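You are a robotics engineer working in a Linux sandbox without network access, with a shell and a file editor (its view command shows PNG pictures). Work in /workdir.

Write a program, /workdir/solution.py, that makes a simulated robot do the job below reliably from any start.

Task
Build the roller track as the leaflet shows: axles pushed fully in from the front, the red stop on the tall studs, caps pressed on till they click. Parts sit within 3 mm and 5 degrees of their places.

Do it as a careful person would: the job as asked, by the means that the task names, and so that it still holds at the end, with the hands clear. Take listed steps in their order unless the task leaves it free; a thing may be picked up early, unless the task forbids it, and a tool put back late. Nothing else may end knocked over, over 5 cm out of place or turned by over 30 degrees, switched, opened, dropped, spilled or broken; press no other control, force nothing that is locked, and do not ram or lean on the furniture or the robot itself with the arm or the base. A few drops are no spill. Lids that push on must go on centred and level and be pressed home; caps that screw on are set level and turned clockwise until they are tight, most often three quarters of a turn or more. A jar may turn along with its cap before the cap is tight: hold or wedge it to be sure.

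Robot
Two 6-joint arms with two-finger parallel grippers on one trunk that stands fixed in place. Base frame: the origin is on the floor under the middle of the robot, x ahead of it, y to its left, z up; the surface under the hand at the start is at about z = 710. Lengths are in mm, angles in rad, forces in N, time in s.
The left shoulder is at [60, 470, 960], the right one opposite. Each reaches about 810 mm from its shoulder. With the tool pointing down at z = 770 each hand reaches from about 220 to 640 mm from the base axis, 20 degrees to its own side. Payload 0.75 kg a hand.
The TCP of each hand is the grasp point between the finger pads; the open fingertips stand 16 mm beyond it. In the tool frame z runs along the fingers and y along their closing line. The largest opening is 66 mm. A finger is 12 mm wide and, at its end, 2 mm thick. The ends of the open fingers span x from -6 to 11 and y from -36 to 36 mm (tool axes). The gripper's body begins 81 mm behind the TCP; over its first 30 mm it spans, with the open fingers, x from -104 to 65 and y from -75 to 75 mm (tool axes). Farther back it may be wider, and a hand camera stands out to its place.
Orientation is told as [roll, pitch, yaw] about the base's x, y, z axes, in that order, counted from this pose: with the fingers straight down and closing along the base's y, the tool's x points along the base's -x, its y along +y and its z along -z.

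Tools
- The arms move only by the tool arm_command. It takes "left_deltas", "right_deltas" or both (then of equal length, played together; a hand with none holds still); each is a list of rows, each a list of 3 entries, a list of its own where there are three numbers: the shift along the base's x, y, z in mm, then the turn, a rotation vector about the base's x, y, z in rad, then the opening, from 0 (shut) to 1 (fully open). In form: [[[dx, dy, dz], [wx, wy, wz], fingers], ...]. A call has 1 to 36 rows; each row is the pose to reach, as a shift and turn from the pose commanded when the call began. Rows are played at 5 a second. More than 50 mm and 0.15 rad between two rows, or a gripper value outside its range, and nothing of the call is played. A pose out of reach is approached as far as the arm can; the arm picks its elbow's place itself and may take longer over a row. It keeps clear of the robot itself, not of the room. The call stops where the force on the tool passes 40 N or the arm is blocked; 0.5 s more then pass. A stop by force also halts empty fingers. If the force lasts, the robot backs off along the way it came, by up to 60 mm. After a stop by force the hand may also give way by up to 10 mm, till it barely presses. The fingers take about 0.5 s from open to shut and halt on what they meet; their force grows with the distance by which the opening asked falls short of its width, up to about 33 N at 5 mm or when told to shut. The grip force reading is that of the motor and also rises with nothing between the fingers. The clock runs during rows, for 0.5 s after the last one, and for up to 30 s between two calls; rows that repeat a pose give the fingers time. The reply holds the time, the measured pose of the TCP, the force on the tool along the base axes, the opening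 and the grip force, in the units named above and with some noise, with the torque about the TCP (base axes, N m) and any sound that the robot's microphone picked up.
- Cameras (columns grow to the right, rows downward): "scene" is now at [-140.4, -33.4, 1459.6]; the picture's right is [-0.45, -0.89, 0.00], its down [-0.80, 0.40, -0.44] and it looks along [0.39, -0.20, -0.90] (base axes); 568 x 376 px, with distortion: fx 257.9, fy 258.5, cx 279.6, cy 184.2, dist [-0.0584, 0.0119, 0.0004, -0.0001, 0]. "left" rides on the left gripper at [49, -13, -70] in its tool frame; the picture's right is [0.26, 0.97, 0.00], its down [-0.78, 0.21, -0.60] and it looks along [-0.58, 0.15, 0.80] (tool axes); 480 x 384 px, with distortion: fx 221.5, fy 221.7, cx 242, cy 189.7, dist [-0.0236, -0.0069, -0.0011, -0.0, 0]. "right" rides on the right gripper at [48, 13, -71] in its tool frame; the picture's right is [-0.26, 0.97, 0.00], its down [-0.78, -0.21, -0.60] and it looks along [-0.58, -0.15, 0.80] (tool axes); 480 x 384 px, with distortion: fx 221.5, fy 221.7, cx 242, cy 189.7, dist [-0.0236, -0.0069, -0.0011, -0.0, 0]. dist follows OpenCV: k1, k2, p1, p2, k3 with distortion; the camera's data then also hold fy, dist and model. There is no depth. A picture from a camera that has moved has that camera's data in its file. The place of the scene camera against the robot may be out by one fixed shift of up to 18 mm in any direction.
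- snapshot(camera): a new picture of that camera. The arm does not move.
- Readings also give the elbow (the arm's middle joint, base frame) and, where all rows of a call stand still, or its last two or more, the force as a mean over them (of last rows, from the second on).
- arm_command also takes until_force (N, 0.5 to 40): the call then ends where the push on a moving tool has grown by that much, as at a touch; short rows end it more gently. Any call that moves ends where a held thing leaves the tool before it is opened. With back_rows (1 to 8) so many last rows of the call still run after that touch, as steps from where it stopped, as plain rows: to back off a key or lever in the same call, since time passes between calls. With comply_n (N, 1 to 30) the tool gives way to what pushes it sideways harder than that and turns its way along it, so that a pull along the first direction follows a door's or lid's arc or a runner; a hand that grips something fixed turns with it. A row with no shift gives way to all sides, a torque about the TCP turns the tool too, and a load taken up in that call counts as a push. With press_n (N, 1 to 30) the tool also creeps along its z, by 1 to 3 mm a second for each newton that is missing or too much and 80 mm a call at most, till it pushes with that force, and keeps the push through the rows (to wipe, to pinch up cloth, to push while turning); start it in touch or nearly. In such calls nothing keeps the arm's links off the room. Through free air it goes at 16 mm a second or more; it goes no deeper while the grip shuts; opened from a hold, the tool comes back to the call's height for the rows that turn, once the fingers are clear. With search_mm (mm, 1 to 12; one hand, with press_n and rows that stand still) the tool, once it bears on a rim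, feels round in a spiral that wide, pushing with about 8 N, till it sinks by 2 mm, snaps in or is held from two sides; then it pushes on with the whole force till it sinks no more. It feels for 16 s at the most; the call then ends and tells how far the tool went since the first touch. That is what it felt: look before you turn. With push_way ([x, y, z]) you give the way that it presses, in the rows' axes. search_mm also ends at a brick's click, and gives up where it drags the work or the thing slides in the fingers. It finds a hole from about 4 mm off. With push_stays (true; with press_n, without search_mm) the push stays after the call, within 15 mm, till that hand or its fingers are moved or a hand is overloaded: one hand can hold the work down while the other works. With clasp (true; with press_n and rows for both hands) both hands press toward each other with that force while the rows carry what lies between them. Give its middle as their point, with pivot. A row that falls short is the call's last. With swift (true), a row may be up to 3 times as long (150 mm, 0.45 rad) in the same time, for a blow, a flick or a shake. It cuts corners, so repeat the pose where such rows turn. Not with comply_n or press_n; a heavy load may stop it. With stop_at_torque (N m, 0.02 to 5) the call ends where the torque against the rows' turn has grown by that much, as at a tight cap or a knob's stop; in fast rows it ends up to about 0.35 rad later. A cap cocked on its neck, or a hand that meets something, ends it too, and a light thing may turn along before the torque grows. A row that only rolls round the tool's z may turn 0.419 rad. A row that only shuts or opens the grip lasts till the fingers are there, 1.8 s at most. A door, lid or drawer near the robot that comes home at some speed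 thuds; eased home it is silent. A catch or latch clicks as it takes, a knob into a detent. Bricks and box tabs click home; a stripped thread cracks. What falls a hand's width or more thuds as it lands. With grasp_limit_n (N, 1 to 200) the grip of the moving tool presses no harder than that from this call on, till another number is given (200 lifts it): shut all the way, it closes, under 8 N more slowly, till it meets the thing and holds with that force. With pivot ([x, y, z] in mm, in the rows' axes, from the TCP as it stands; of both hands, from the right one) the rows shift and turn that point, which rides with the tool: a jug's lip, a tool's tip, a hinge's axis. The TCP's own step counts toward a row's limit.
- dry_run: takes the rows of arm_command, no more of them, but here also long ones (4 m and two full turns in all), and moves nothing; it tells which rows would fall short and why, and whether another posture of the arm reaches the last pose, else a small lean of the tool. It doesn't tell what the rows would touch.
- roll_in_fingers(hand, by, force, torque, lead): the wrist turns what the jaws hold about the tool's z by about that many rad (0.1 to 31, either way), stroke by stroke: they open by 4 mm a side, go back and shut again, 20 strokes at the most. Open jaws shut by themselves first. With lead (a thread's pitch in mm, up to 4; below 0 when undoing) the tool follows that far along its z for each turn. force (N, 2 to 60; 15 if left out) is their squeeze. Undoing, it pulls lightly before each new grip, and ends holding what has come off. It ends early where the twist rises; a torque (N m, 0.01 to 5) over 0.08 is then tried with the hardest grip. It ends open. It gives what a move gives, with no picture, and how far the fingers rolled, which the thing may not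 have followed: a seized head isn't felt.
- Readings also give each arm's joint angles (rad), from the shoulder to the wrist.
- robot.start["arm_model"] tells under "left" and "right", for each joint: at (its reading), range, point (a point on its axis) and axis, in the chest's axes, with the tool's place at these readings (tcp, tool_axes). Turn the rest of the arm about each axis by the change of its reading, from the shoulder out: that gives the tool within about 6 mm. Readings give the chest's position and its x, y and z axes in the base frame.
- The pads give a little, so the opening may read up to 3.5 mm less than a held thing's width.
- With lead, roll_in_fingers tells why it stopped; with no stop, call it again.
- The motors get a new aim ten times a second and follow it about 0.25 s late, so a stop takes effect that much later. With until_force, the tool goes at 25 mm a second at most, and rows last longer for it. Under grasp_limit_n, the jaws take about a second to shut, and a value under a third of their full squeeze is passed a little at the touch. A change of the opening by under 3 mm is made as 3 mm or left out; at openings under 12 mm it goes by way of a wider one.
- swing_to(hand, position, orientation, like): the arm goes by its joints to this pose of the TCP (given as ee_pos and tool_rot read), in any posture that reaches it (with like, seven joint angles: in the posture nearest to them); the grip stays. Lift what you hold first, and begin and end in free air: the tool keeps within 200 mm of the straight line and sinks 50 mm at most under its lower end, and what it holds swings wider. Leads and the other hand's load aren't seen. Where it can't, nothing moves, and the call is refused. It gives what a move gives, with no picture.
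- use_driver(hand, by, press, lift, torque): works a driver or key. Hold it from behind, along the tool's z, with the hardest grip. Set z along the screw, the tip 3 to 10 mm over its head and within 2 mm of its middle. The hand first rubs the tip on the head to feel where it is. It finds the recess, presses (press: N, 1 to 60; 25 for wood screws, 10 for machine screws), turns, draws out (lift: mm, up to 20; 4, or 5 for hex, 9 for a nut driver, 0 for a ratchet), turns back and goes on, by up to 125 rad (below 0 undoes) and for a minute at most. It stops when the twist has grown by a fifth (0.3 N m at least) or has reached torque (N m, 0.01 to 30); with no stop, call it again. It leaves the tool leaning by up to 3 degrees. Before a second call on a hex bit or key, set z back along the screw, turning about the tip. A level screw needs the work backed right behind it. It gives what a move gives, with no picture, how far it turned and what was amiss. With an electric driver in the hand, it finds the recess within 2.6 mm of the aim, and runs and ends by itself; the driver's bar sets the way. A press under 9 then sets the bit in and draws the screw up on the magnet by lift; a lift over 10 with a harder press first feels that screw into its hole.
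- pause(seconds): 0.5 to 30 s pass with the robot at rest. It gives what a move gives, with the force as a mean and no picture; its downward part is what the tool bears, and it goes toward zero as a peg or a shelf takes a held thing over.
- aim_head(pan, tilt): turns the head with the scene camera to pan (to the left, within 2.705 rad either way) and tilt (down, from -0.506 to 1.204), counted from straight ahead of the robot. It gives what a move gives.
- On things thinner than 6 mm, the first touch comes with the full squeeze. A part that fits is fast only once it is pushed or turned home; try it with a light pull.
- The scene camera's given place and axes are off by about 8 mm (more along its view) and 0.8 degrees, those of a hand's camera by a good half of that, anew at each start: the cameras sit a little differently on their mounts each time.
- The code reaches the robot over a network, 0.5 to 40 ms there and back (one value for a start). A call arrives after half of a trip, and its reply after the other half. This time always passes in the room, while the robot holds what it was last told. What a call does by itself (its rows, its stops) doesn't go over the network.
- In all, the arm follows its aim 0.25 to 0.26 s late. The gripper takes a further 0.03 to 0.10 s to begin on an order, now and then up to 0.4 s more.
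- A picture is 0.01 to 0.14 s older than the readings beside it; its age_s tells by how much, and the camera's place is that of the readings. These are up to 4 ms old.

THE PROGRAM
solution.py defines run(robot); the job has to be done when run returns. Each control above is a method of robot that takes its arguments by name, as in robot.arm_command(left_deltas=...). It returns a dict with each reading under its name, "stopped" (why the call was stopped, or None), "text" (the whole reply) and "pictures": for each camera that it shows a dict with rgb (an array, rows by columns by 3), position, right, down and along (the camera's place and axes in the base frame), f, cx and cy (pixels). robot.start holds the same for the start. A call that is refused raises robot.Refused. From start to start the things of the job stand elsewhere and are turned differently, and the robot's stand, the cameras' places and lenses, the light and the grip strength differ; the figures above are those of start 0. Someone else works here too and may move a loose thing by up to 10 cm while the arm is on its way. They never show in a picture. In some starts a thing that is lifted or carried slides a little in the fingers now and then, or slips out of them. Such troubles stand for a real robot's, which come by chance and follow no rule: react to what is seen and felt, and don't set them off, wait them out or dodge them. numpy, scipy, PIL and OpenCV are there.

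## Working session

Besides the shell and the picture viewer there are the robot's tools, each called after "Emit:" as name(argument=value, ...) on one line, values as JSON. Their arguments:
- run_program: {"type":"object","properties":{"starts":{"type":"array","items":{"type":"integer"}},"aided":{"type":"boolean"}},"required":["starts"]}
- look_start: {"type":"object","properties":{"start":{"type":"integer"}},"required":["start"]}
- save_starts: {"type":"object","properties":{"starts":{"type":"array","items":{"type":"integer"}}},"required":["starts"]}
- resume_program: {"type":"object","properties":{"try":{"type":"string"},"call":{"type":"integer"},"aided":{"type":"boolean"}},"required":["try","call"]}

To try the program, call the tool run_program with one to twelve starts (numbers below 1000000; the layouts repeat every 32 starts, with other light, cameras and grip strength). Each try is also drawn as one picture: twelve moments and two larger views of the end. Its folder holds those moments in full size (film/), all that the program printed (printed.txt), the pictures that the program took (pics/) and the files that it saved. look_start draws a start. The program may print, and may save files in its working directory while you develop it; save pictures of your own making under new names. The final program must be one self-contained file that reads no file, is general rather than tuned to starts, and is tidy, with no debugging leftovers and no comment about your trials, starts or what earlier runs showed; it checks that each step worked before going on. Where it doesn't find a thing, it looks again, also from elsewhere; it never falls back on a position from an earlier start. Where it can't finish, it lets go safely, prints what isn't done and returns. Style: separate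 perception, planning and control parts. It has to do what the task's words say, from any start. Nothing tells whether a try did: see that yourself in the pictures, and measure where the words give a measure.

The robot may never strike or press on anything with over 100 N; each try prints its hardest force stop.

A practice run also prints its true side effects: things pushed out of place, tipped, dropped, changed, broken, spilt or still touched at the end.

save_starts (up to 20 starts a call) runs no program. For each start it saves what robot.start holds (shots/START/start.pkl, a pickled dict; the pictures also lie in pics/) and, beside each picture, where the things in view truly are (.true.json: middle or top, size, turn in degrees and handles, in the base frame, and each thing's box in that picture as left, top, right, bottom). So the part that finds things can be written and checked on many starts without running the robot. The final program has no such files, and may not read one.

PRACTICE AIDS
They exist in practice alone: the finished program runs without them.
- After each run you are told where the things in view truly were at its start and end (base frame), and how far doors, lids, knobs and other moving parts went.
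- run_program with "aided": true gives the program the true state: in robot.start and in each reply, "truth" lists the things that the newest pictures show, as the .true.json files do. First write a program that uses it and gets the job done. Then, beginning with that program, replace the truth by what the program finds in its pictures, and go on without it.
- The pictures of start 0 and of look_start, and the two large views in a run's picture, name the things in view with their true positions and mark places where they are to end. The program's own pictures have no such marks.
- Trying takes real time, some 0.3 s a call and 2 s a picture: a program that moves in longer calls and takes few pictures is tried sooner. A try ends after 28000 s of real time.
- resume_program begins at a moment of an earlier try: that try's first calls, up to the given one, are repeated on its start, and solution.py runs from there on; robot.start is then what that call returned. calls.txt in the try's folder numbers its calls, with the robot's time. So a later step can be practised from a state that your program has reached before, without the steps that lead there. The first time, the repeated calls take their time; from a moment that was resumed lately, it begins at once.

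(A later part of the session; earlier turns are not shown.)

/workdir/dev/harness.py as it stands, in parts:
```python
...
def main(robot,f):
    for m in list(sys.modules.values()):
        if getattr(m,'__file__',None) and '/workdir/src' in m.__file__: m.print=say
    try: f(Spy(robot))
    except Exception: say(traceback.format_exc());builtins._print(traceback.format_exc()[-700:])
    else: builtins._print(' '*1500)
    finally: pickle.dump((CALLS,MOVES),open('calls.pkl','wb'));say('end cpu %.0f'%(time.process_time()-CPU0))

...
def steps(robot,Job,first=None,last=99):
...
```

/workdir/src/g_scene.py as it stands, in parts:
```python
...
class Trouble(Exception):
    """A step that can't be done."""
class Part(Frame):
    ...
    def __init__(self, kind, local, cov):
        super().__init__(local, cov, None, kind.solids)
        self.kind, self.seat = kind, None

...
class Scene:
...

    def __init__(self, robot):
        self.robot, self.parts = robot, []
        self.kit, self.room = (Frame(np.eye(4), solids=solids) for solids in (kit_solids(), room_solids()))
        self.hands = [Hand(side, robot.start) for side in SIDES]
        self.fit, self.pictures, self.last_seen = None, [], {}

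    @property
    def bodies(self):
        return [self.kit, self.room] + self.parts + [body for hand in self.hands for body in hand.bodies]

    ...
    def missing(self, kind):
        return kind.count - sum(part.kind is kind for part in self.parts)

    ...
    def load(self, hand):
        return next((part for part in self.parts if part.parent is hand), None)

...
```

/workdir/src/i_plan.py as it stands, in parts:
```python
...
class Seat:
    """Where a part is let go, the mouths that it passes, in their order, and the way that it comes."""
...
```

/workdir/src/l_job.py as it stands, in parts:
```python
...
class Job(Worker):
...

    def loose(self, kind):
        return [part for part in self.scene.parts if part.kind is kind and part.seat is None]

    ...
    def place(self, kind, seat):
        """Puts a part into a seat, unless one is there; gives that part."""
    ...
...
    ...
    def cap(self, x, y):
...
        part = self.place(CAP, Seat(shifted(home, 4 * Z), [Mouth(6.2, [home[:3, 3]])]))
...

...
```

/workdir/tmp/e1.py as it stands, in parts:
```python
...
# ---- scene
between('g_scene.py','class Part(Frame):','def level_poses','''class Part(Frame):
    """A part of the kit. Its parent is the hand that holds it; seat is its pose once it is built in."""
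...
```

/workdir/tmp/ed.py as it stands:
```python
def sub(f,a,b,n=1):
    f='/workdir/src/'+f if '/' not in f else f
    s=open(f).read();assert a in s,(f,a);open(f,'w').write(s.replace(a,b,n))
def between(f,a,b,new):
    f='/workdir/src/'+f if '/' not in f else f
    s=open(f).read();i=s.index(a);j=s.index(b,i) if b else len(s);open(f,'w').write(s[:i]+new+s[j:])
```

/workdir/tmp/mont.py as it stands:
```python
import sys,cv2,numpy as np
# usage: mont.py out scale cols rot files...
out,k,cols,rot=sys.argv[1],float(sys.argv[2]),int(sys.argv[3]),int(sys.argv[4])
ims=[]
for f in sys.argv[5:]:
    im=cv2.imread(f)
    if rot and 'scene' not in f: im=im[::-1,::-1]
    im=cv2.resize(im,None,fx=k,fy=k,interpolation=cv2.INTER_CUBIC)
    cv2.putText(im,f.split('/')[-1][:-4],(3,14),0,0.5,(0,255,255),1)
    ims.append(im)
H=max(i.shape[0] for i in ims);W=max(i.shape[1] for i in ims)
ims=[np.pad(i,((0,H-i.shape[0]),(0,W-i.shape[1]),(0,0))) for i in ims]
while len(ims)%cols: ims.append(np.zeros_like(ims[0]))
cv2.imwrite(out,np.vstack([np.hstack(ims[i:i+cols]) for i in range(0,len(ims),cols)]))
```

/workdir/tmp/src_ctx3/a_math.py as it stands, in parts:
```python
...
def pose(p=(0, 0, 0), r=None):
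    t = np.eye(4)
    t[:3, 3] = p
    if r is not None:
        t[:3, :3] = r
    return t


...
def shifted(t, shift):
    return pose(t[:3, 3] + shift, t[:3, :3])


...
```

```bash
    def press(self, part, home, point, way, limit):
        """Presses a part home with shut fingertips; gives how far beyond its home they got."""
        stroke = max((home - part.world)[:3, 3] @ way, 0) + 12
        hand, tool = plan_press(self.scene, part, home, point, way, stroke)
        if hand is None:
            raise Trouble(f"no hand can press on the {part.kind.name}")
        arm = self.arm_of(hand)
        arm.grip(0)
        self.make_room(arm, [tool, shifted(tool, -way * stroke)])
        self.travel(arm, hand.posture(shifted(tool, -way * stroke)))
        self.scene.look(self.scene.hands, (8, 5, 3, 2))
        for _ in range(3):
            arm.move(shifted(tool, -way * (stroke - 7)), 6)
            self.scene.look(self.scene.hands)
            if norm(np.cross((hand.local - tool)[:3, 3], way)) < 1.8:
                break
        arm.move(shifted(tool, -way), 4, False)
        beyond = arm.bear(tool, way, limit)
        arm.move(shifted(hand.local, -way * 22), 8, False)
        part.local, part.cov = shifted(home, way * min(beyond + 1, 0)), spread(1, 1)
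        return beyond

    def rail(self, x):
        tall, short = (x, -STUD_Y, 80), (x, STUD_Y, 60)
        self.place(RAIL, Seat(pose((x, 0, 33)), [Mouth(74.2, [tall, short]), Mouth(52.2, [short], [tall])]))

    def cradle(self, y):
        x = np.mean([rail.world[0, 3] for rail in self.built(RAIL)])
        return Seat(pose((x, y, 40.7)), [Mouth(28.3, [(-40, y, RAIL_TOP), (40, y, RAIL_TOP)])])

    def roller(self, y):
        seat = self.cradle(y)
        for part in self.loose(ROLLER):
            if part.parent is None and norm((part.world - seat.pose)[:3, 3]) < 3:
                part.seat = part.world
        self.place(ROLLER, seat)

    def axle(self, y):
        front = min(self.built(RAIL), key=lambda rail: rail.world[0, 3]).world[:3, 3]
        home = pose((front[0] - 7 + 51.4, y + front[1], AXLE_HEIGHT - 0.4))
        near, far = (-STUD_X, y, AXLE_HEIGHT), (41, y, AXLE_HEIGHT)
        mouths = [Mouth(105, [near]), Mouth(90, [near]), Mouth(9, [far], [near])]
        part = self.place(AXLE, Seat(shifted(home, -10 * X), mouths, X))
        if self.press(part, home, np.array([-63.5, 0, -3]), X, 12) < -4.5:
            raise Trouble("the axle would not go all the way in")

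    def stop(self):
        studs = [(x, -STUD_Y, 80) for x in (-STUD_X, STUD_X)]
        self.place(STOP, Seat(pose((0, -STUD_Y, 65), rot(Z * np.pi / 2)), [Mouth(32.2, studs)]))

    def cap(self, x, y):
        home, clicks = pose((x, y, (STOP_TOP if y < 0 else RAIL_TOP) + 8.5)), sum(arm.clicks for arm in self.arms)
        part = self.place(CAP, Seat(shifted(home, 4 * Z), [Mouth(6.2, [home[:3, 3]])]))
        self.press(part, home, 8.5 * Z, -Z, 35)
        if sum(arm.clicks for arm in self.arms) == clicks:
            raise Trouble("the cap did not click")

    def steps(self):
        return ([("survey", ())] + [("rail", (x,)) for x in (STUD_X, -STUD_X)] + [("roller", (y,)) for y in SLOTS]
                + [("axle", (y,)) for y in SLOTS] + [("stop", ())]
                + [("cap", (x, y)) for y in (-STUD_Y, STUD_Y) for x in (STUD_X, -STUD_X)] + [("finish", ())])

    def finish(self):
        for y in (-90, 90):
            for part in self.scene.parts:
                part.cov = part.cov + spread(1, 0.5)
            self.view((-50, y, 42), (170, 210, 260))
            for part in self.scene.parts:
                print("final", part.kind.name, "%d/%.2f" % self.scene.fit.support([part]), part.world[:3, 3])  # dev
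        for arm in self.arms:
            self.back_off(arm)
            self.travel(arm, self.rest_posture(arm))

    def persist(self, step, *arguments):
        """Does a step; after a trouble, gets the hands clear and takes it up again."""
        for attempt in range(ATTEMPTS):
            try:
                for arm in self.arms if attempt else ():
                    self.back_off(arm)
                return step(*arguments)
            except (Trouble, self.robot.Refused) as trouble:
                print("TROUBLE", attempt, trouble)  # dev
                reason = trouble
        raise Trouble(reason)
E
python3 - <<'E'
import re
s=open('/workdir/dev/harness.py').read()
s=s.replace("say('=== step',k,name,a);getattr(w,name)(*a)","say('=== step',k,name,np.array(a));w.persist(getattr(w,name),*a)")
s=s.replace("w.arms[0].take(r);","w.scene.read(r);")
s=s.replace("""    for p in job.scene.parts: p.solids=p.kind.solids""","""    if not hasattr(job.scene,'last_seen'): job.scene.last_seen={}
    for a in job.arms:
        if not hasattr(a,'clicks'): a.clicks=0
    for p in job.scene.parts: p.solids=p.kind.solids""")
s=s.replace("""def after_follow(s,r,dt,postures,*a,**k):""","""wrap(Scene,'relocate',lambda s,r,dt,*a:None)
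def after_follow(s,r,dt,postures,*a,**k):""")
open('/workdir/dev/harness.py','w').write(s)
E
cat > solution.py <<'E'
import sys;sys.path[:0]=['/workdir/src','/workdir/dev']
from harness import *
from l_job import *
def run(robot): main(robot, lambda r: steps(r, Job))
E
cd src && python3 -c "import l_job" ; python3 -m pyflakes --version; free -m; df -h /workdir | tail -1; du -sh /workdir/runs
```

```text
               total        used        free      shared  buff/cache   available
Mem:            3984         383        3557          13         268        3601
Swap:              0           0           0
/dev/vda        252G  2.7G   79G   4% /
1.1G	/workdir/runs
python3.13: No module named pyflakes
```

```bash
cd /workdir; cat > tmp/e2.py <<'E'
from ed import *
sub('g_scene.py','''        return kind.count - sum(part.kind is kind for part in self.parts)''','''        return sum(part.kind is kind for part in self.parts) < kind.count''')
between('l_job.py','    def cap(self','    def steps','''    def cap(self, x, y):
        home = pose((x, y, (STOP_TOP if y < 0 else RAIL_TOP) + 8.5))
        before = self.clicks_before.setdefault((x, y), self.clicks)
        part = self.place(CAP, Seat(shifted(home, 4 * Z), [Mouth(6.2, [home[:3, 3]])]))
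        if self.clicks == before:
            self.press(part, home, 8.5 * Z, -Z, 35)
        if self.clicks == before:
            raise Trouble("the cap did not click")

''')
sub('l_job.py','''    def loose(self''','''    def __init__(self, robot):
        super().__init__(robot)
        self.clicks_before = {}

    @property
    def clicks(self):
        return sum(arm.clicks for arm in self.arms)

    def loose(self''')
sub('/workdir/dev/harness.py',"    for a in job.arms:\n","    if not hasattr(job,'clicks_before'): job.clicks_before={}\n    for a in job.arms:\n")
E
PYTHONPATH=tmp python3 tmp/e2.py
cat > solution.py <<'E'
import sys;sys.path[:0]=['/workdir/src','/workdir/dev']
from harness import *
from l_job import *
def run(robot): main(robot, lambda r: steps(r, Job, first=(14,15,16,19,20)))
E
```

```text
(no output)
```

Emit:
resume_program(try="runs/013_start12", call=489)

```text
start 12: the program ran to its end; ended at 730 s after 243 calls; force stops 0; side effects: none; picture: runs/019_start12/film.png
truly, at the start (base frame, mm): blue side rail middle [308.0, -155.0, 743.0], turned -90.0 degrees; blue side rail middle [356.0, -155.0, 743.0], turned -90.0 degrees; orange roller middle [339.0, 161.0, 737.0], turned -90.0 degrees; headed axle middle [354.0, -370.0, 734.0], turned -90.0 degrees; orange roller middle [339.0, 103.0, 737.0], turned -90.0 degrees; headed axle middle [354.0, -420.0, 734.0], turned -90.0 degrees; orange roller middle [339.0, 45.0, 737.0], turned -90.0 degrees; headed axle middle [354.0, -470.0, 734.0], turned -90.0 degrees; orange roller middle [451.0, 161.0, 737.0], turned -90.0 degrees; headed axle middle [506.0, -370.0, 734.0], turned -90.0 degrees; orange roller middle [451.0, 103.0, 737.0], turned -90.0 degrees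; headed axle middle [506.0, -420.0, 734.0], turned -90.0 degrees; orange roller middle [451.0, 45.0, 737.0], turned -90.0 degrees; headed axle middle [506.0, -470.0, 734.0], turned -90.0 degrees; red end stop middle [571.0, -155.0, 733.0], turned -90.0 degrees; yellow stud cap middle [549.0, 165.0, 730.0], turned -90.0 degrees
truly, at the end (base frame, mm): blue side rail middle [517.0, -156.0, 755.0], turned 90.0 degrees; blue side rail middle [421.0, -156.0, 755.0], turned -90.0 degrees; orange roller middle [469.0, -175.0, 763.0], turned -90.0 degrees; headed axle middle [354.0, -369.0, 734.0], turned -90.0 degrees; orange roller middle [468.0, -217.0, 763.0], turned -90.0 degrees; headed axle middle [354.0, -419.0, 734.0], turned -90.0 degrees; orange roller middle [468.0, -261.0, 762.0], turned -90.0 degrees; orange roller middle [468.0, -135.0, 763.0], turned -90.0 degrees; headed axle middle [506.0, -370.0, 734.0], turned -90.0 degrees; orange roller middle [469.0, -91.0, 762.0], turned -90.0 degrees; headed axle middle [506.0, -420.0, 734.0], turned -90.0 degrees; orange roller middle [470.0, -51.0, 763.0], turned -90.0 degrees; headed axle middle [506.0, -470.0, 734.0], turned -90.0 degrees; red end stop middle [469.0, -298.0, 787.0], turned 0.0 degrees; yellow stud cap middle [517.0, -298.0, 807.0], turned -82.0 degrees; yellow stud cap middle [421.0, -12.0, 785.0], turned -124.0 degrees
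```

```bash
cd /workdir; grep -vE " move | look " runs/019_start12/log.txt | cut -c1-170
```

```text
 489  458.9 resumed /workdir/runs/013_start12/ck/0489.pkl
 489  458.9 === step 14 axle [105.]
 489  458.9 direct 0.8159325771038355 right
 491  464.7 target axle 114/0.82 [-0.9 -0.2 -0.5]
 493  465.8 target axle 127/0.56 [-0.9 -0.1 -0.6]
 495  467.0 close 129/0.49 [-1.7 -0.   0.9]
 497  468.1 close 136/0.43 [-0.1 -0.7 -0.2]
 509  490.6 keys [-0.3 -2.4 -1.5 -0.3 -2.3 -1.1]
 512  491.6 keys [ 0.6 -1.8 -1.8  0.6 -1.6 -1.6]
 515  492.6 keys [ 0.1  1.  -1.   0.1  0.7 -1.1]
 518  497.4 keys [-1.5  0.9  0.3 -1.5  1.  -0.7]
 521  498.3 keys [ 0.1  0.7 -0.1  0.1  1.  -0.4]
 524  503.1 keys [-1.7  0.8  0.1 -1.7  0.7 -0.7]
 527  505.5 keys [-0.9  1.2 -0.3 -0.9  1.1 -0.5]
 530  510.4 keys [-0.8  1.3 -0.8 -0.8  1.  -0.6]
 530  510.4 keys [-3.3  1.3 -0.8 -3.3  1.  -0.6]
 530  510.4 keys [-3.3  1.3 -0.8 -3.3  1.  -0.6]
 533  511.4 keys [-1.3  1.1 -0.6 -1.3  1.  -0.6]
 533  511.4 keys [-1.3  1.1 -0.6 -1.3  1.  -0.6]
 538  515.2 keys [-1.7  3.   0.3 -1.7  1.8  0.1]
 538  515.2 placed axle 80/0.54 1.7 3.0
 549  522.6    bear [0. 0. 0.] [ 4.5  4.3 -0.4] -2.6 0
 550  523.7    bear [6. 0. 0.] [4.3 1.9 2.3] -1.6 0
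 551  524.8    bear [12.  -0.8 -0.9] [ 1.3 -0.5  1.6] 0.5 0
 552  525.9    bear [18.  -0.6 -1.6] [-0.3 -3.7  2.2] 10.9 0
 554  528.2 == checkpoint axle; resume call 554 cpu 7
 554  528.2 === step 15 stop []
 554  528.2 direct 7.176140003269126 right
 557  535.4 target stop 130/0.48 [-0.8  0.9 -0.2]
 559  536.5 target stop 143/0.53 [-1.   0.7 -0.5]
 561  537.8 close 147/0.53 [-0.1  1.1  0.2]
 563  539.0 close 152/0.51 [1.1 1.6 1.4]
 573  553.4 keys [ 0.6 -0.7  0.5  0.6 -0.3  0.7]
 576  554.4 keys [ 0.4  0.1 -0.3  0.4  0.  -0.2]
 579  559.2 keys [-0.2  0.7 -1.9 -0.2  0.5 -3. ]
 579  559.2 keys [-0.2  0.7 23.8 -0.2  0.5 22.7]
 582  560.6 keys [-0.6  0.1  3.2 -0.6 -0.3  3.5]
 585  561.6 keys [ 0.2  0.8 -0.2  0.2  0.6 -0.9]
 585  561.6 keys [ 0.2  0.8 -0.2  0.2  0.6 -0.9]
 590  565.3 keys [ 0.1  0.7 -0.   0.1  0.6 -0.9]
 590  565.3 placed stop 207/0.67 -0.0 0.7
 591  566.5 == checkpoint stop; resume call 591 cpu 12
 591  566.5 === step 16 cap [  48.  -143.1]
 591  566.5 direct 40 None
 591  566.5 relay 4.083052649308202 left [-150.   120.     8.5]
 593  580.8 target cap 38/0.50 [-0.1 -0.6  0. ]
 595  581.8 target cap 45/0.42 [-0.1 -0.6 -0.1]
 597  583.0 close 51/0.31 [1.1 0.4 1.6]
 599  584.0 close 54/0.24 [ 0.1 -1.1  1.2]
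 606  599.5 keys [ 0.9 -0.8 21.5]
 609  601.0 relocate cap 65 0.06 -> 40 0.05 score 0.24 [ 0.8  0.  -0.3] [ 0.  -0.7  0. ]
 609  601.0 keys [0.  0.1 3.4]
 612  602.1 relocate cap 67 0.07 -> 67 0.07 score 0.13 [-0.4  0.  -0.5] [ 0.  -0.7  0. ]
 612  602.1 keys [0.2 0.6 0.5]
 612  602.1 keys [0.2 0.6 0.5]
 617  606.2 relocate cap 65 0.28 -> 61 0.33 score 1.85 [-1.1  0.2  1.1] [ 1.4 -2.9  0.1]
 620  617.3 target cap 29/0.76 [-1.2  0.8 -0. ]
 622  618.3 target cap 33/0.00 [-1.2  0.8 -0. ]
 622  618.3 relocate cap 33 0.0 -> 33 0.0 score -0.5 [0. 0. 0.] [0. 0. 0.]
 622  618.3 TROUBLE 0 the cap is no longer where it was
 624  620.8 seek cap [-105.4  169.3    7.8] 1.21
 624  620.8 cap [-105.8  168.3    7.8] 18 0.78
 624  620.8 direct 2.95389229978756 right
 626  624.7 target cap 27/0.85 [-0.1  0.1 -0.2]
 628  625.7 target cap 31/0.97 [ 0.   0.1 -0.2]
 630  626.9 close 38/0.84 [ 2.3 -0.1 -0. ]
 632  627.9 close 40/0.65 [ 2.   0.2 -0.5]
 638  634.9 relocate cap 50 0.32 -> 37 0.27 score 0.4 [ 1.4  0.  11.7] [ -0.  -16.8   0. ]
 641  636.9 relocate cap 48 0.31 -> 37 0.22 score 0.3 [ 1.5  0.  11.3] [-0.  -8.8  0. ]
 641  636.9 keys [-0.3  0.1  0.5]
 644  637.9 relocate cap 45 0.38 -> 42 0.19 score 0.39 [ 2.3  0.  10.1] [ 0.   2.5 -0. ]
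 644  637.9 keys [-1.4  0.1 -0.4]
 647  642.8 relocate cap 43 0.3 -> 27 0.33 score 0.29 [3.1 0.  8.6] [ 0.   2.2 -0. ]
 647  642.8 keys [0.3 0.3 2.3]
 647  642.8 keys [0.3 0.3 2. ]
 647  642.8 keys [0.3 0.3 2. ]
 647  642.8 keys [0.3 0.3 2. ]
 647  642.8 keys [0.3 0.3 2. ]
 652  648.4 keys [-2.  -0.1 -2. ]
 652  648.4 placed cap 35/0.49 -2.0 2.0
 660  653.9    bear [0. 0. 0.] [ 0.3 -0.5 -3.9] -1.9 0
 661  655.0    bear [ 0.  0. -6.] [ -1.1  -1.8 -13.5] -1.8 0
 662  656.1    bear [  0.5   0.7 -12. ] [ -0.2   0.  -16. ] -1.8 0
 663  657.2 TEXT arm_command heard: snap
 663  657.2    bear [  0.5   0.7 -18. ] [ -6.7  -1.9 -20.8] -0.8 1
 665  659.6 == checkpoint cap; resume call 665 cpu 31
 665  659.6 === step 19 cap [-48.  143.1]
 665  659.6 direct 5.455406043246085 left
 667  664.1 target cap 29/0.62 [0.  0.3 0. ]
 669  665.1 target cap 34/0.65 [0.  0.3 0. ]
 671  666.3 close 38/0.32 [-0.6  0.3 -0.5]
 673  667.1 close 38/0.16 [-0.1 -1.1  0.6]
 684  679.6 keys [-1.2  0.2 -3.4]
 687  680.6 keys [ 0.5 -1.5  0.5]
 690  685.5 keys [ 3.  -3.2  6.5]
 690  685.5 BLOCKED cap 6.2 0 [ -2.3   2.9 -11.7]
 693  686.7 relocate cap 58 0.4 -> 61 0.34 score 0.93 [ 1.  -0.1 -2.1] [  0.  -10.5  -0. ]
 693  686.7 keys [ 1.4 -2.2  0.8]
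 696  687.9 relocate cap 64 0.38 -> 65 0.38 score 0.86 [ 0. -0. -0.] [ 0.  2. -0.]
 696  687.9 keys [1.8 0.  2.1]
 699  689.1 keys [0.5 1.  0.5]
 702  694.0 relocate cap 62 0.37 -> 63 0.37 score 0.83 [ 0.  0. -0.] [ 0.   0.6 -0. ]
 702  694.0 keys [-0.7  0.7 -1.2]
 702  694.0 keys [-0.7  0.7 -1.5]
 702  694.0 keys [-0.7  0.7 -1.5]
 702  694.0 keys [-0.7  0.7 -1.5]
 702  694.0 keys [-0.7  0.7 -1.5]
 707  698.2 keys [-0.1  0.1 -2.6]
 707  698.2 placed cap 65/0.85 -2.6 0.1
 719  710.0    bear [0. 0. 0.] [ 1.7  2.1 -4.3] -2.8 0
 720  711.1    bear [ 0.  0. -6.] [  0.3   0.6 -10.7] -1.3 0
 721  712.2    bear [ -0.1  -0.2 -12. ] [ -1.3  -2.5 -15.6] -1.1 0
 722  713.3 TEXT arm_command heard: snap
 722  713.3    bear [  0.4   0.8 -18. ] [ -1.4  -0.8 -17.4] -0.7 1
 724  715.6 == checkpoint cap; resume call 724 cpu 39
 724  715.6 === step 20 finish []
 727  720.1 final roller 41/0.07 [ -0.6 -62.   41. ]
 727  720.1 final roller 27/0.52 [-0.5 20.5 41.2]
 727  720.1 final roller 77/0.23 [  -0.6 -105.4   40.3]
 727  720.1 final roller 46/0.26 [  0.4 -19.9  41.4]
 727  720.1 final roller 28/0.86 [  1.  104.4  40.9]
 727  720.1 final roller 17/0.59 [ 0.2 63.8 41. ]
 727  720.1 final rail 86/0.97 [47.9 -0.5 33.2]
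 727  720.1 final rail 208/0.70 [-48.5  -0.9  34.5]
 727  720.1 final stop 93/0.80 [  -0.5 -142.9   65. ]
 727  720.1 final cap 17/0.65 [-48.6 143.4  62.1]
 727  720.1 final axle 63/0.67 [  38.  -215.2   12.4]
 727  720.1 final cap 13/1.00 [ 61.9 218.5   8.2]
 727  720.1 final cap 0/0.00 [ 80.8 175.9   7.2]
 727  720.1 final axle 0/0.00 [-114.6 -214.9   12.4]
 727  720.1 final axle 0/0.00 [-114.9 -265.    12.3]
 727  720.1 final axle 7/1.00 [ -3.  103.8  41.2]
 727  720.1 final axle 0/0.00 [  38.  -265.7   12.1]
 727  720.1 final axle 0/0.00 [  37.7 -316.5   11.8]
 727  720.1 final cap 32/0.88 [  48.2 -143.4   84.2]
 729  724.0 final roller 40/0.47 [ -0.7 -61.9  40.9]
 729  724.0 final roller 19/0.21 [-0.5 20.5 41.2]
 729  724.0 final roller 9/1.00 [  -0.6 -105.5   40.4]
 729  724.0 final roller 37/0.30 [  0.4 -19.9  41.4]
 729  724.0 final roller 41/0.61 [  0.9 104.6  40.9]
 729  724.0 final roller 50/0.26 [ 0.2 63.8 41. ]
 729  724.0 final rail 77/1.00 [47.9 -0.9 32.8]
 729  724.0 final rail 226/0.54 [-48.2  -0.3  33.5]
 729  724.0 final stop 0/0.00 [  -0.5 -142.9   65. ]
 729  724.0 final cap 15/0.87 [-48.  143.7  61.9]
 729  724.0 final axle 0/0.00 [  38.  -215.2   12.4]
 729  724.0 final cap 14/0.86 [ 61.8 218.3   7.7]
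 729  724.0 final cap 8/1.00 [ 80.9 176.2   7.5]
 729  724.0 final axle 0/0.00 [-114.6 -214.9   12.4]
 729  724.0 final axle 0/0.00 [-114.9 -265.    12.3]
 729  724.0 final axle 16/1.00 [ -2.9 104.4  40.8]
 729  724.0 final axle 0/0.00 [  38.  -265.7   12.1]
 729  724.0 final axle 0/0.00 [  37.7 -316.5   11.8]
 729  724.0 final cap 0/0.00 [  48.2 -143.4   84.2]
 732  730.5 == checkpoint finish; resume call 732 cpu 41
 732  730.5 end cpu 41
```

```bash
cd /workdir; grep -E "^ 5(3[3-9]|4[0-9]|5[0-7]) " runs/019_start12/log.txt | cut -c1-200; python3 tmp/mont.py tmp/m.jpg 0.9 1 0 runs/019_start12/fit/0538.jpg runs/019_start12/fit/0548.jpg; ls runs/019_start12/fit | tr '\n' ' '
```

```text
 533  511.4 look 0.25s kit 851/0.46 l [ 0.1  0.  -0.   0.   0.   0. ] r [-0.2  0.1  0.1  0.  -0.   0.1] axle [ 0. -0.  0.  0.  0.  0.] 42/0.26
 533  511.4 keys [-1.3  1.1 -0.6 -1.3  1.  -0.6]
 533  511.4 keys [-1.3  1.1 -0.6 -1.3  1.  -0.6]
 535  513.8   move r 3 miss [-1.1  2.9  0.1  0.1 -0.5 -0. ] q [ 7.4 -0.3  0.5 -5.8 -9.3  8.8] F [4.4, 5.4, -3.2] w 22.6
 538  515.2 look 0.24s kit 1193/0.56 l [-0.8  0.  -0.9  0.1  0.2 -0. ] r [-0.4  0.3 -0.2  0.  -0.   0. ]
 538  515.2 keys [-1.7  3.   0.3 -1.7  1.8  0.1]
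 538  515.2 placed axle 80/0.54 1.7 3.0
 540  518.7   move r 7 miss [ 0.1  1.  -1.3  0.   0.1  0.1] q [ 0.4  4.9 -4.5  3.7  0.  -4.3] F [-3.4, -4.8, 2.2] w 0.0
 542  518.7 look 0.30s kit 801/0.62 l [ 0.3 -0.2  0.7 -0.   0.  -0. ] r [ 0.6  0.   1.1  0.1 -0.1  0.2]
 543  520.0   move r 2 miss [-1.   0.4 -0.9  0.1 -0.1 -0.3] q [ 3.3  1.1  2.4 -9.  -3.9 16.9] F [-3.2, -4.8, 0.9] w 0.0
 545  520.0 look 0.23s kit 815/0.62 l [ 0.1  0.1 -0.1  0.   0.  -0.1] r [-0.  -0.5 -0.9 -0.1  0.1 -0. ]
 546  521.0   move r 1 miss [ 1.6  0.3  1.3 -0.1  0.1 -0.3] q [-1.5  1.  -8.4 -1.4 10.   4.5] F [1.1, 1.0, -3.7] w 0.0
 548  521.0 look 0.24s kit 853/0.61 l [ 0.1 -0.  -0.1  0.   0.  -0. ] r [-0.3  0.1 -0.9  0.   0.1 -0. ]
 549  522.6   move r 4 miss [-1.5  0.7  0.7 -0.   0.3  0.1] q [ 2.  -1.6 -1.1  6.9  5.8 -4.9] F [-4.5, -4.3, 0.4] w 0.0
 549  522.6    bear [0. 0. 0.] [ 4.5  4.3 -0.4] -2.6 0
 550  523.7    bear [6. 0. 0.] [4.3 1.9 2.3] -1.6 0
 551  524.8    bear [12.  -0.8 -0.9] [ 1.3 -0.5  1.6] 0.5 0
 552  525.9    bear [18.  -0.6 -1.6] [-0.3 -3.7  2.2] 10.9 0
 553  527.2   move r 3 miss [ 0.3  1.6  1.6  0.1 -0.2  0.1] q [ 2.2 -0.6 -4.4 -5.   2.1  4.6] F [4.6, 5.9, -3.5] w 0.0
 554  528.2 == checkpoint axle; resume call 554 cpu 7
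 554  528.2 === step 15 stop []
 554  528.2 direct 7.176140003269126 right
 556  535.4   move r 24 miss [-0.7 -1.3 -0.8  0.2  0.4 -0.2] q [-3.8 -1.2  5.2  7.2  0.1 -2.2] F [-8.9, -5.2, 0.6] w 66.0
 557  535.4 look 0.18s kit 998/0.54 r [-0.3  0.3  2.2 -0.   0.2  0.1]
 557  535.4 target stop 130/0.48 [-0.8  0.9 -0.2]
0491.jpg 0493.jpg 0495.jpg 0497.jpg 0500.jpg 0506.jpg 0509.jpg 0512.jpg 0515.jpg 0518.jpg 0521.jpg 0524.jpg 0527.jpg 0530.jpg 0533.jpg 0538.jpg 0542.jpg 0545.jpg 0548.jpg 0557.jpg 0559.jpg 0561.jpg 0563.jpg 0566.jpg 0570.jpg 0573.jpg 0576.jpg 0579.jpg 0582.jpg 0585.jpg 0590.jpg 0593.jpg 0595.jpg 0597.jpg 0599.jpg 0602.jpg 0606.jpg 0609.jpg 0612.jpg 0617.jpg 0620.jpg 0622.jpg 0624.jpg 0626.jpg 0628.jpg 0630.jpg 0632.jpg 0635.jpg 0638.jpg 0641.jpg 0644.jpg 0647.jpg 0652.jpg 0656.jpg 0659.jpg 0667.jpg 0669.jpg 0671.jpg 0673.jpg 0676.jpg 0681.jpg 0684.jpg 0687.jpg 0690.jpg 0693.jpg 0696.jpg 0699.jpg 0702.jpg 0707.jpg 0712.jpg 0715.jpg 0718.jpg 0727.jpg 0729.jpg 
```

View /workdir/tmp/m.jpg

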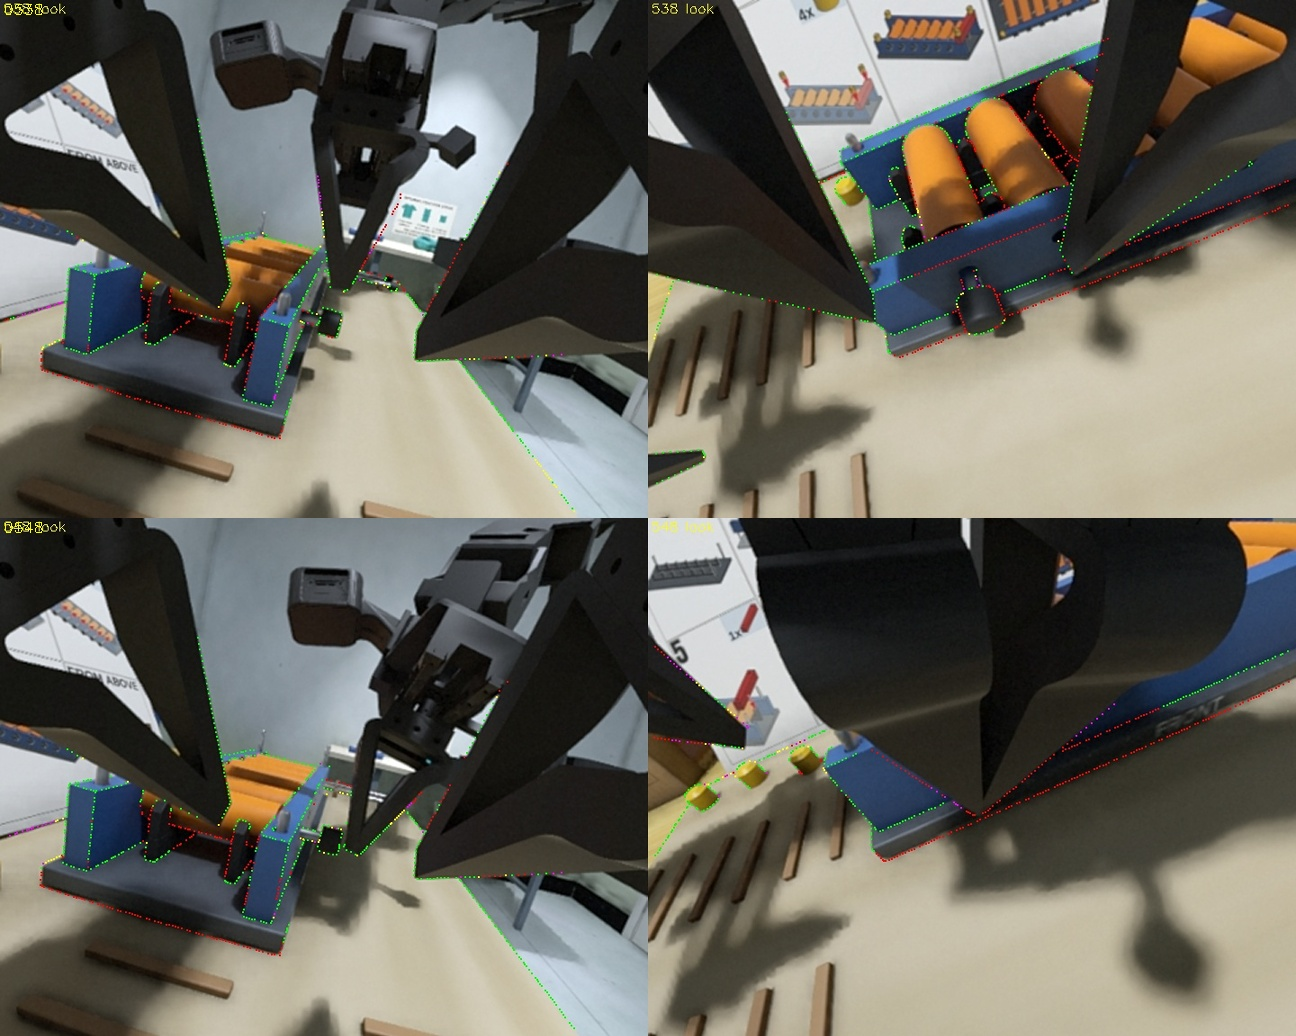

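```bash
cd /workdir; python3 - <<'E'
import pickle,numpy as np
np.set_printoptions(precision=1,suppress=True,linewidth=200)
C,M=pickle.load(open('runs/019_start12/calls.pkl','rb'))
for n,name,k,r in C:
    if 546<=n<=553 and 'right_deltas' in k:
        print(n,np.array(k['right_deltas'][-1][0]),np.array(k['right_deltas'][-1][1])*57.3,'pos',r['right_ee_pos'],np.array(r['right_tool_rot'])*57.3,'F',r['right_contact_force'],r['right_moment'],np.array(r['right_joint angles'])*1000)
E
ls runs/019_start12/film
```

```text
546 [ 4.6  6.1 24. ] [ 2.1 -1.6  0. ] pos [382.8, -56.5, 776.4] [ 15.7 -12.7  -5.9] F [1.1, 1.0, -3.7] [-0.09, 0.06, -0.04] [ 923.  656.    0. 1632.  -82.  506. 1058.]
549 [ 11.3  -5.9 -22. ] [-1.9  1.3  0.2] pos [395.9, -56.0, 777.3] [ 15.9 -12.6  -5.4] F [-4.5, -4.3, 0.4] [-0.01, -0.02, 0.01] [ 899.  675.    0. 1592.  -51.  524. 1000.]
550 [10.1  6.2 23.9] [ 2.2 -2.   0.1] pos [396.8, -55.1, 778.5] [ 16.1 -12.9  -5.2] F [-4.3, -1.9, -2.3] [-0.05, 0.15, -0.02] [ 899.  675.    0. 1588.  -51.  524.  997.]
551 [ 3.8 -0.9  1.9] [ 0.2 -0.4 -0.1] pos [399.2, -50.7, 782.4] [ 16.7 -13.3  -5.2] F [-1.3, 0.5, -1.6] [0.04, 0.06, 0.0] [ 901.  674.    0. 1576.  -52.  524.  997.]
552 [4.4 0.4 5.8] [ 0.5 -0.7 -0.1] pos [409.8, -53.5, 786.9] [ 17.  -14.2  -5.6] F [0.3, 3.7, -2.2] [-0.12, 0.11, 0.02] [ 885.  672.    0. 1566.  -65.  522.  995.]
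553 [-27.3   1.7  -1.4] [-0.3  0.3  0.3] pos [387.7, -52.1, 788.1] [ 16.9 -14.4  -5.6] F [4.6, 5.9, -3.5] [-0.12, 0.13, 0.0] [ 925.  637.    0. 1630. -108.  494. 1070.]
00_458s.png
01_482s.png
02_510s.png
03_510s.png
04_538s.png
05_567s.png
06_600s.png
07_635s.png
08_669s.png
09_669s.png
10_707s.png
11_730s.png
```

```bash
cd /workdir; python3 tmp/mont.py tmp/m.jpg 0.9 1 0 runs/019_start12/fit/0609.jpg runs/019_start12/fit/0641.jpg runs/019_start12/fit/0690.jpg;  grep -E "^ 6(8[0-9]|9[0-9]) " runs/019_start12/log.txt | cut -c1-200
```

```text
 681  678.3 look 0.34s kit 1185/0.52 l [ 0.8 -0.2 -0.6  0.2  0.1  0.1] r [-0.3 -0.1  0.2 -0.  -0.  -0.1] cap [ 0.3 -0.2 -1.1  0.1  1.3 -0.1] 61/0.43
 682  679.6   move l 2 miss [-0.4  0.5 -3.9  0.3  0.2  0. ] q [ 0.1  7.8 -2.7 -1.   1.9  1.6] F [0.5, -0.8, 1.2] w 17.1
 684  679.6 look 0.27s kit 1165/0.50 l [-0.6 -0.5  0.5  0.   0.1 -0.3] r [-0.5 -0.  -0.6 -0.   0.1 -0. ] cap [-0.   0.   0.1 -0.   0.5 -0. ] 64/0.48
 684  679.6 keys [-1.2  0.2 -3.4]
 685  680.6   move l 1 miss [ 1.4 -1.7  1.5 -0.2  0.1  0.2] q [ -0.7   3.5 -12.3   2.3   7.6   2. ] F [5.2, -6.0, -2.3] w 17.1
 687  680.6 look 0.26s kit 1156/0.51 l [-0.8  0.2 -1.1  0.1 -0.  -0.2] r [ 0.4  0.3  0.5  0.1 -0.1  0. ] cap [-0.   0.   0.  -0.   0.2 -0. ] 64/0.45
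 687  680.6 keys [ 0.5 -1.5  0.5]
 688  685.5   move l 20 miss [ 2.4 -3.8  5.9 -1.1 -0.6  0.2] q [  0.4  -5.4  -4.    4.2 -12.8   0.4] F [2.3, -2.8, 11.7] w 17.1
 690  685.5 look 0.28s kit 1143/0.50 l [ 0.6  0.5  0.2 -0.   0.   0.2] r [ 0.1  0.2  0.6 -0.  -0.1  0. ] cap [ 0.1 -0.  -0.4  0.   1.8 -0.1] 57/0.42
 690  685.5 keys [ 3.  -3.2  6.5]
 690  685.5 BLOCKED cap 6.2 0 [ -2.3   2.9 -11.7]
 691  686.7   move l 2 miss [ 1.5 -1.7  1.1 -0.3 -0.1 -0.1] q [-1.2  2.9 -7.7  6.8 -0.3 -8.5] F [4.2, -6.0, -1.5] w 17.1
 693  686.7 look 0.26s kit 1191/0.51 l [-0.1 -0.4 -0.3  0.   0.1 -0.1] r [-0.4 -0.1 -0.5 -0.1  0.1 -0. ] cap [ 0.   0.   0.1  0.   0.3 -0. ] 58/0.40
 693  686.7 relocate cap 58 0.4 -> 61 0.34 score 0.93 [ 1.  -0.1 -2.1] [  0.  -10.5  -0. ]
 693  686.7 keys [ 1.4 -2.2  0.8]
 694  687.9   move l 1 miss [ 1.6  0.2  1.2 -0.1 -0.2  0.3] q [-1.2 -1.  -2.1 -7.5 -0.   9.1] F [4.5, -5.4, -2.6] w 17.1
 696  687.9 look 0.26s kit 1177/0.52 l [ 0.2 -0.2  0.7 -0.1  0.  -0. ] r [-0.  0.  0. -0. -0.  0.] cap [-0.1 -0.  -0.1  0.   0.6 -0. ] 64/0.38
 696  687.9 relocate cap 64 0.38 -> 65 0.38 score 0.86 [ 0. -0. -0.] [ 0.  2. -0.]
 696  687.9 keys [1.8 0.  2.1]
 697  689.1   move l 1 miss [ 0.8  0.4  1.6 -0.  -0.3  0.3] q [  0.4  -3.8   2.4 -12.4  -2.9  13.3] F [5.1, -5.8, -2.8] w 17.1
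 699  689.1 look 0.26s kit 1163/0.52 l [-0.3  0.4 -1.1  0.1  0.1  0.1] r [ 0.5  0.3  0.7  0.1 -0.1  0. ] cap [ 0.1 -0.  -0.1 -0.   0.6 -0. ] 61/0.41
 699  689.1 keys [0.5 1.  0.5]
```

View /workdir/tmp/m.jpg

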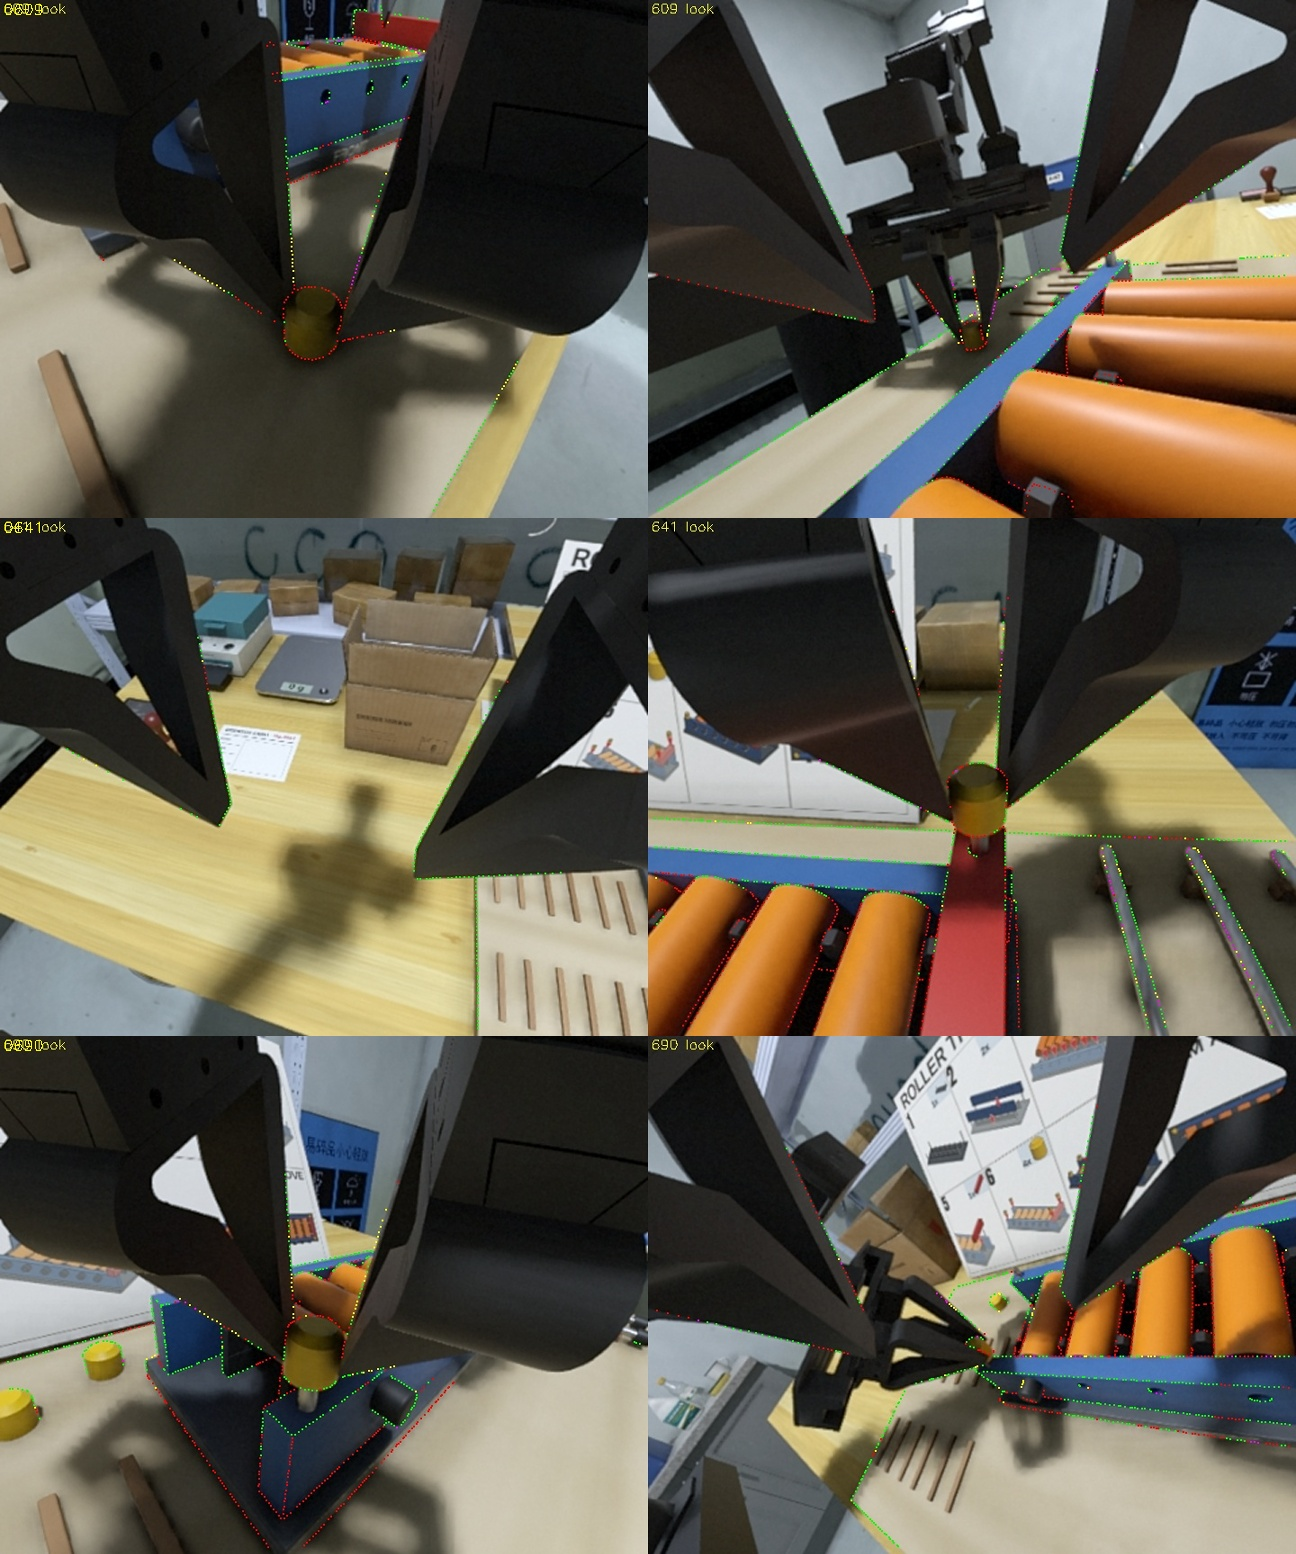

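```bash
cd /workdir; ls runs/019_start12/pics | head -8; ls runs/019_start12/pics | wc -l; head -c 600 runs/019_start12/pics/$(ls runs/019_start12/pics | head -1); echo; sed -n 488,494p runs/019_start12/calls.txt | cut -c1-150; du -sh runs/019_start12/*
```

```text
531_right.json
531_right.png
533_right.json
533_right.png
535_right.json
535_right.png
537_right.json
537_right.png
236
{"position": [251.7, -456.2, 870.2], "right": [0.3011, 0.9535, 0.017], "down": [0.7714, -0.254, 0.5835], "along": [0.5606, -0.1626, -0.8119], "f": 221.5, "cx": 242.0, "cy": 189.7, "fy": 221.7, "dist": [-0.0236, -0.0069, -0.0011, -0.0, 0], "model": "radial", "age_s": 0.115}
488 457.6 s snapshot
489 458.9 s pause
490 464.7 s arm_command
491 464.8 s snapshot
492 465.8 s arm_command
493 465.8 s snapshot
494 467.0 s arm_command
348K	runs/019_start12/calls.pkl
16K	runs/019_start12/calls.txt
22M	runs/019_start12/ck
2.9M	runs/019_start12/film
1.3M	runs/019_start12/film.png
13M	runs/019_start12/fit
32K	runs/019_start12/log.txt
26M	runs/019_start12/pics
4.0K	runs/019_start12/printed.txt
4.0K	runs/019_start12/solution.py
```

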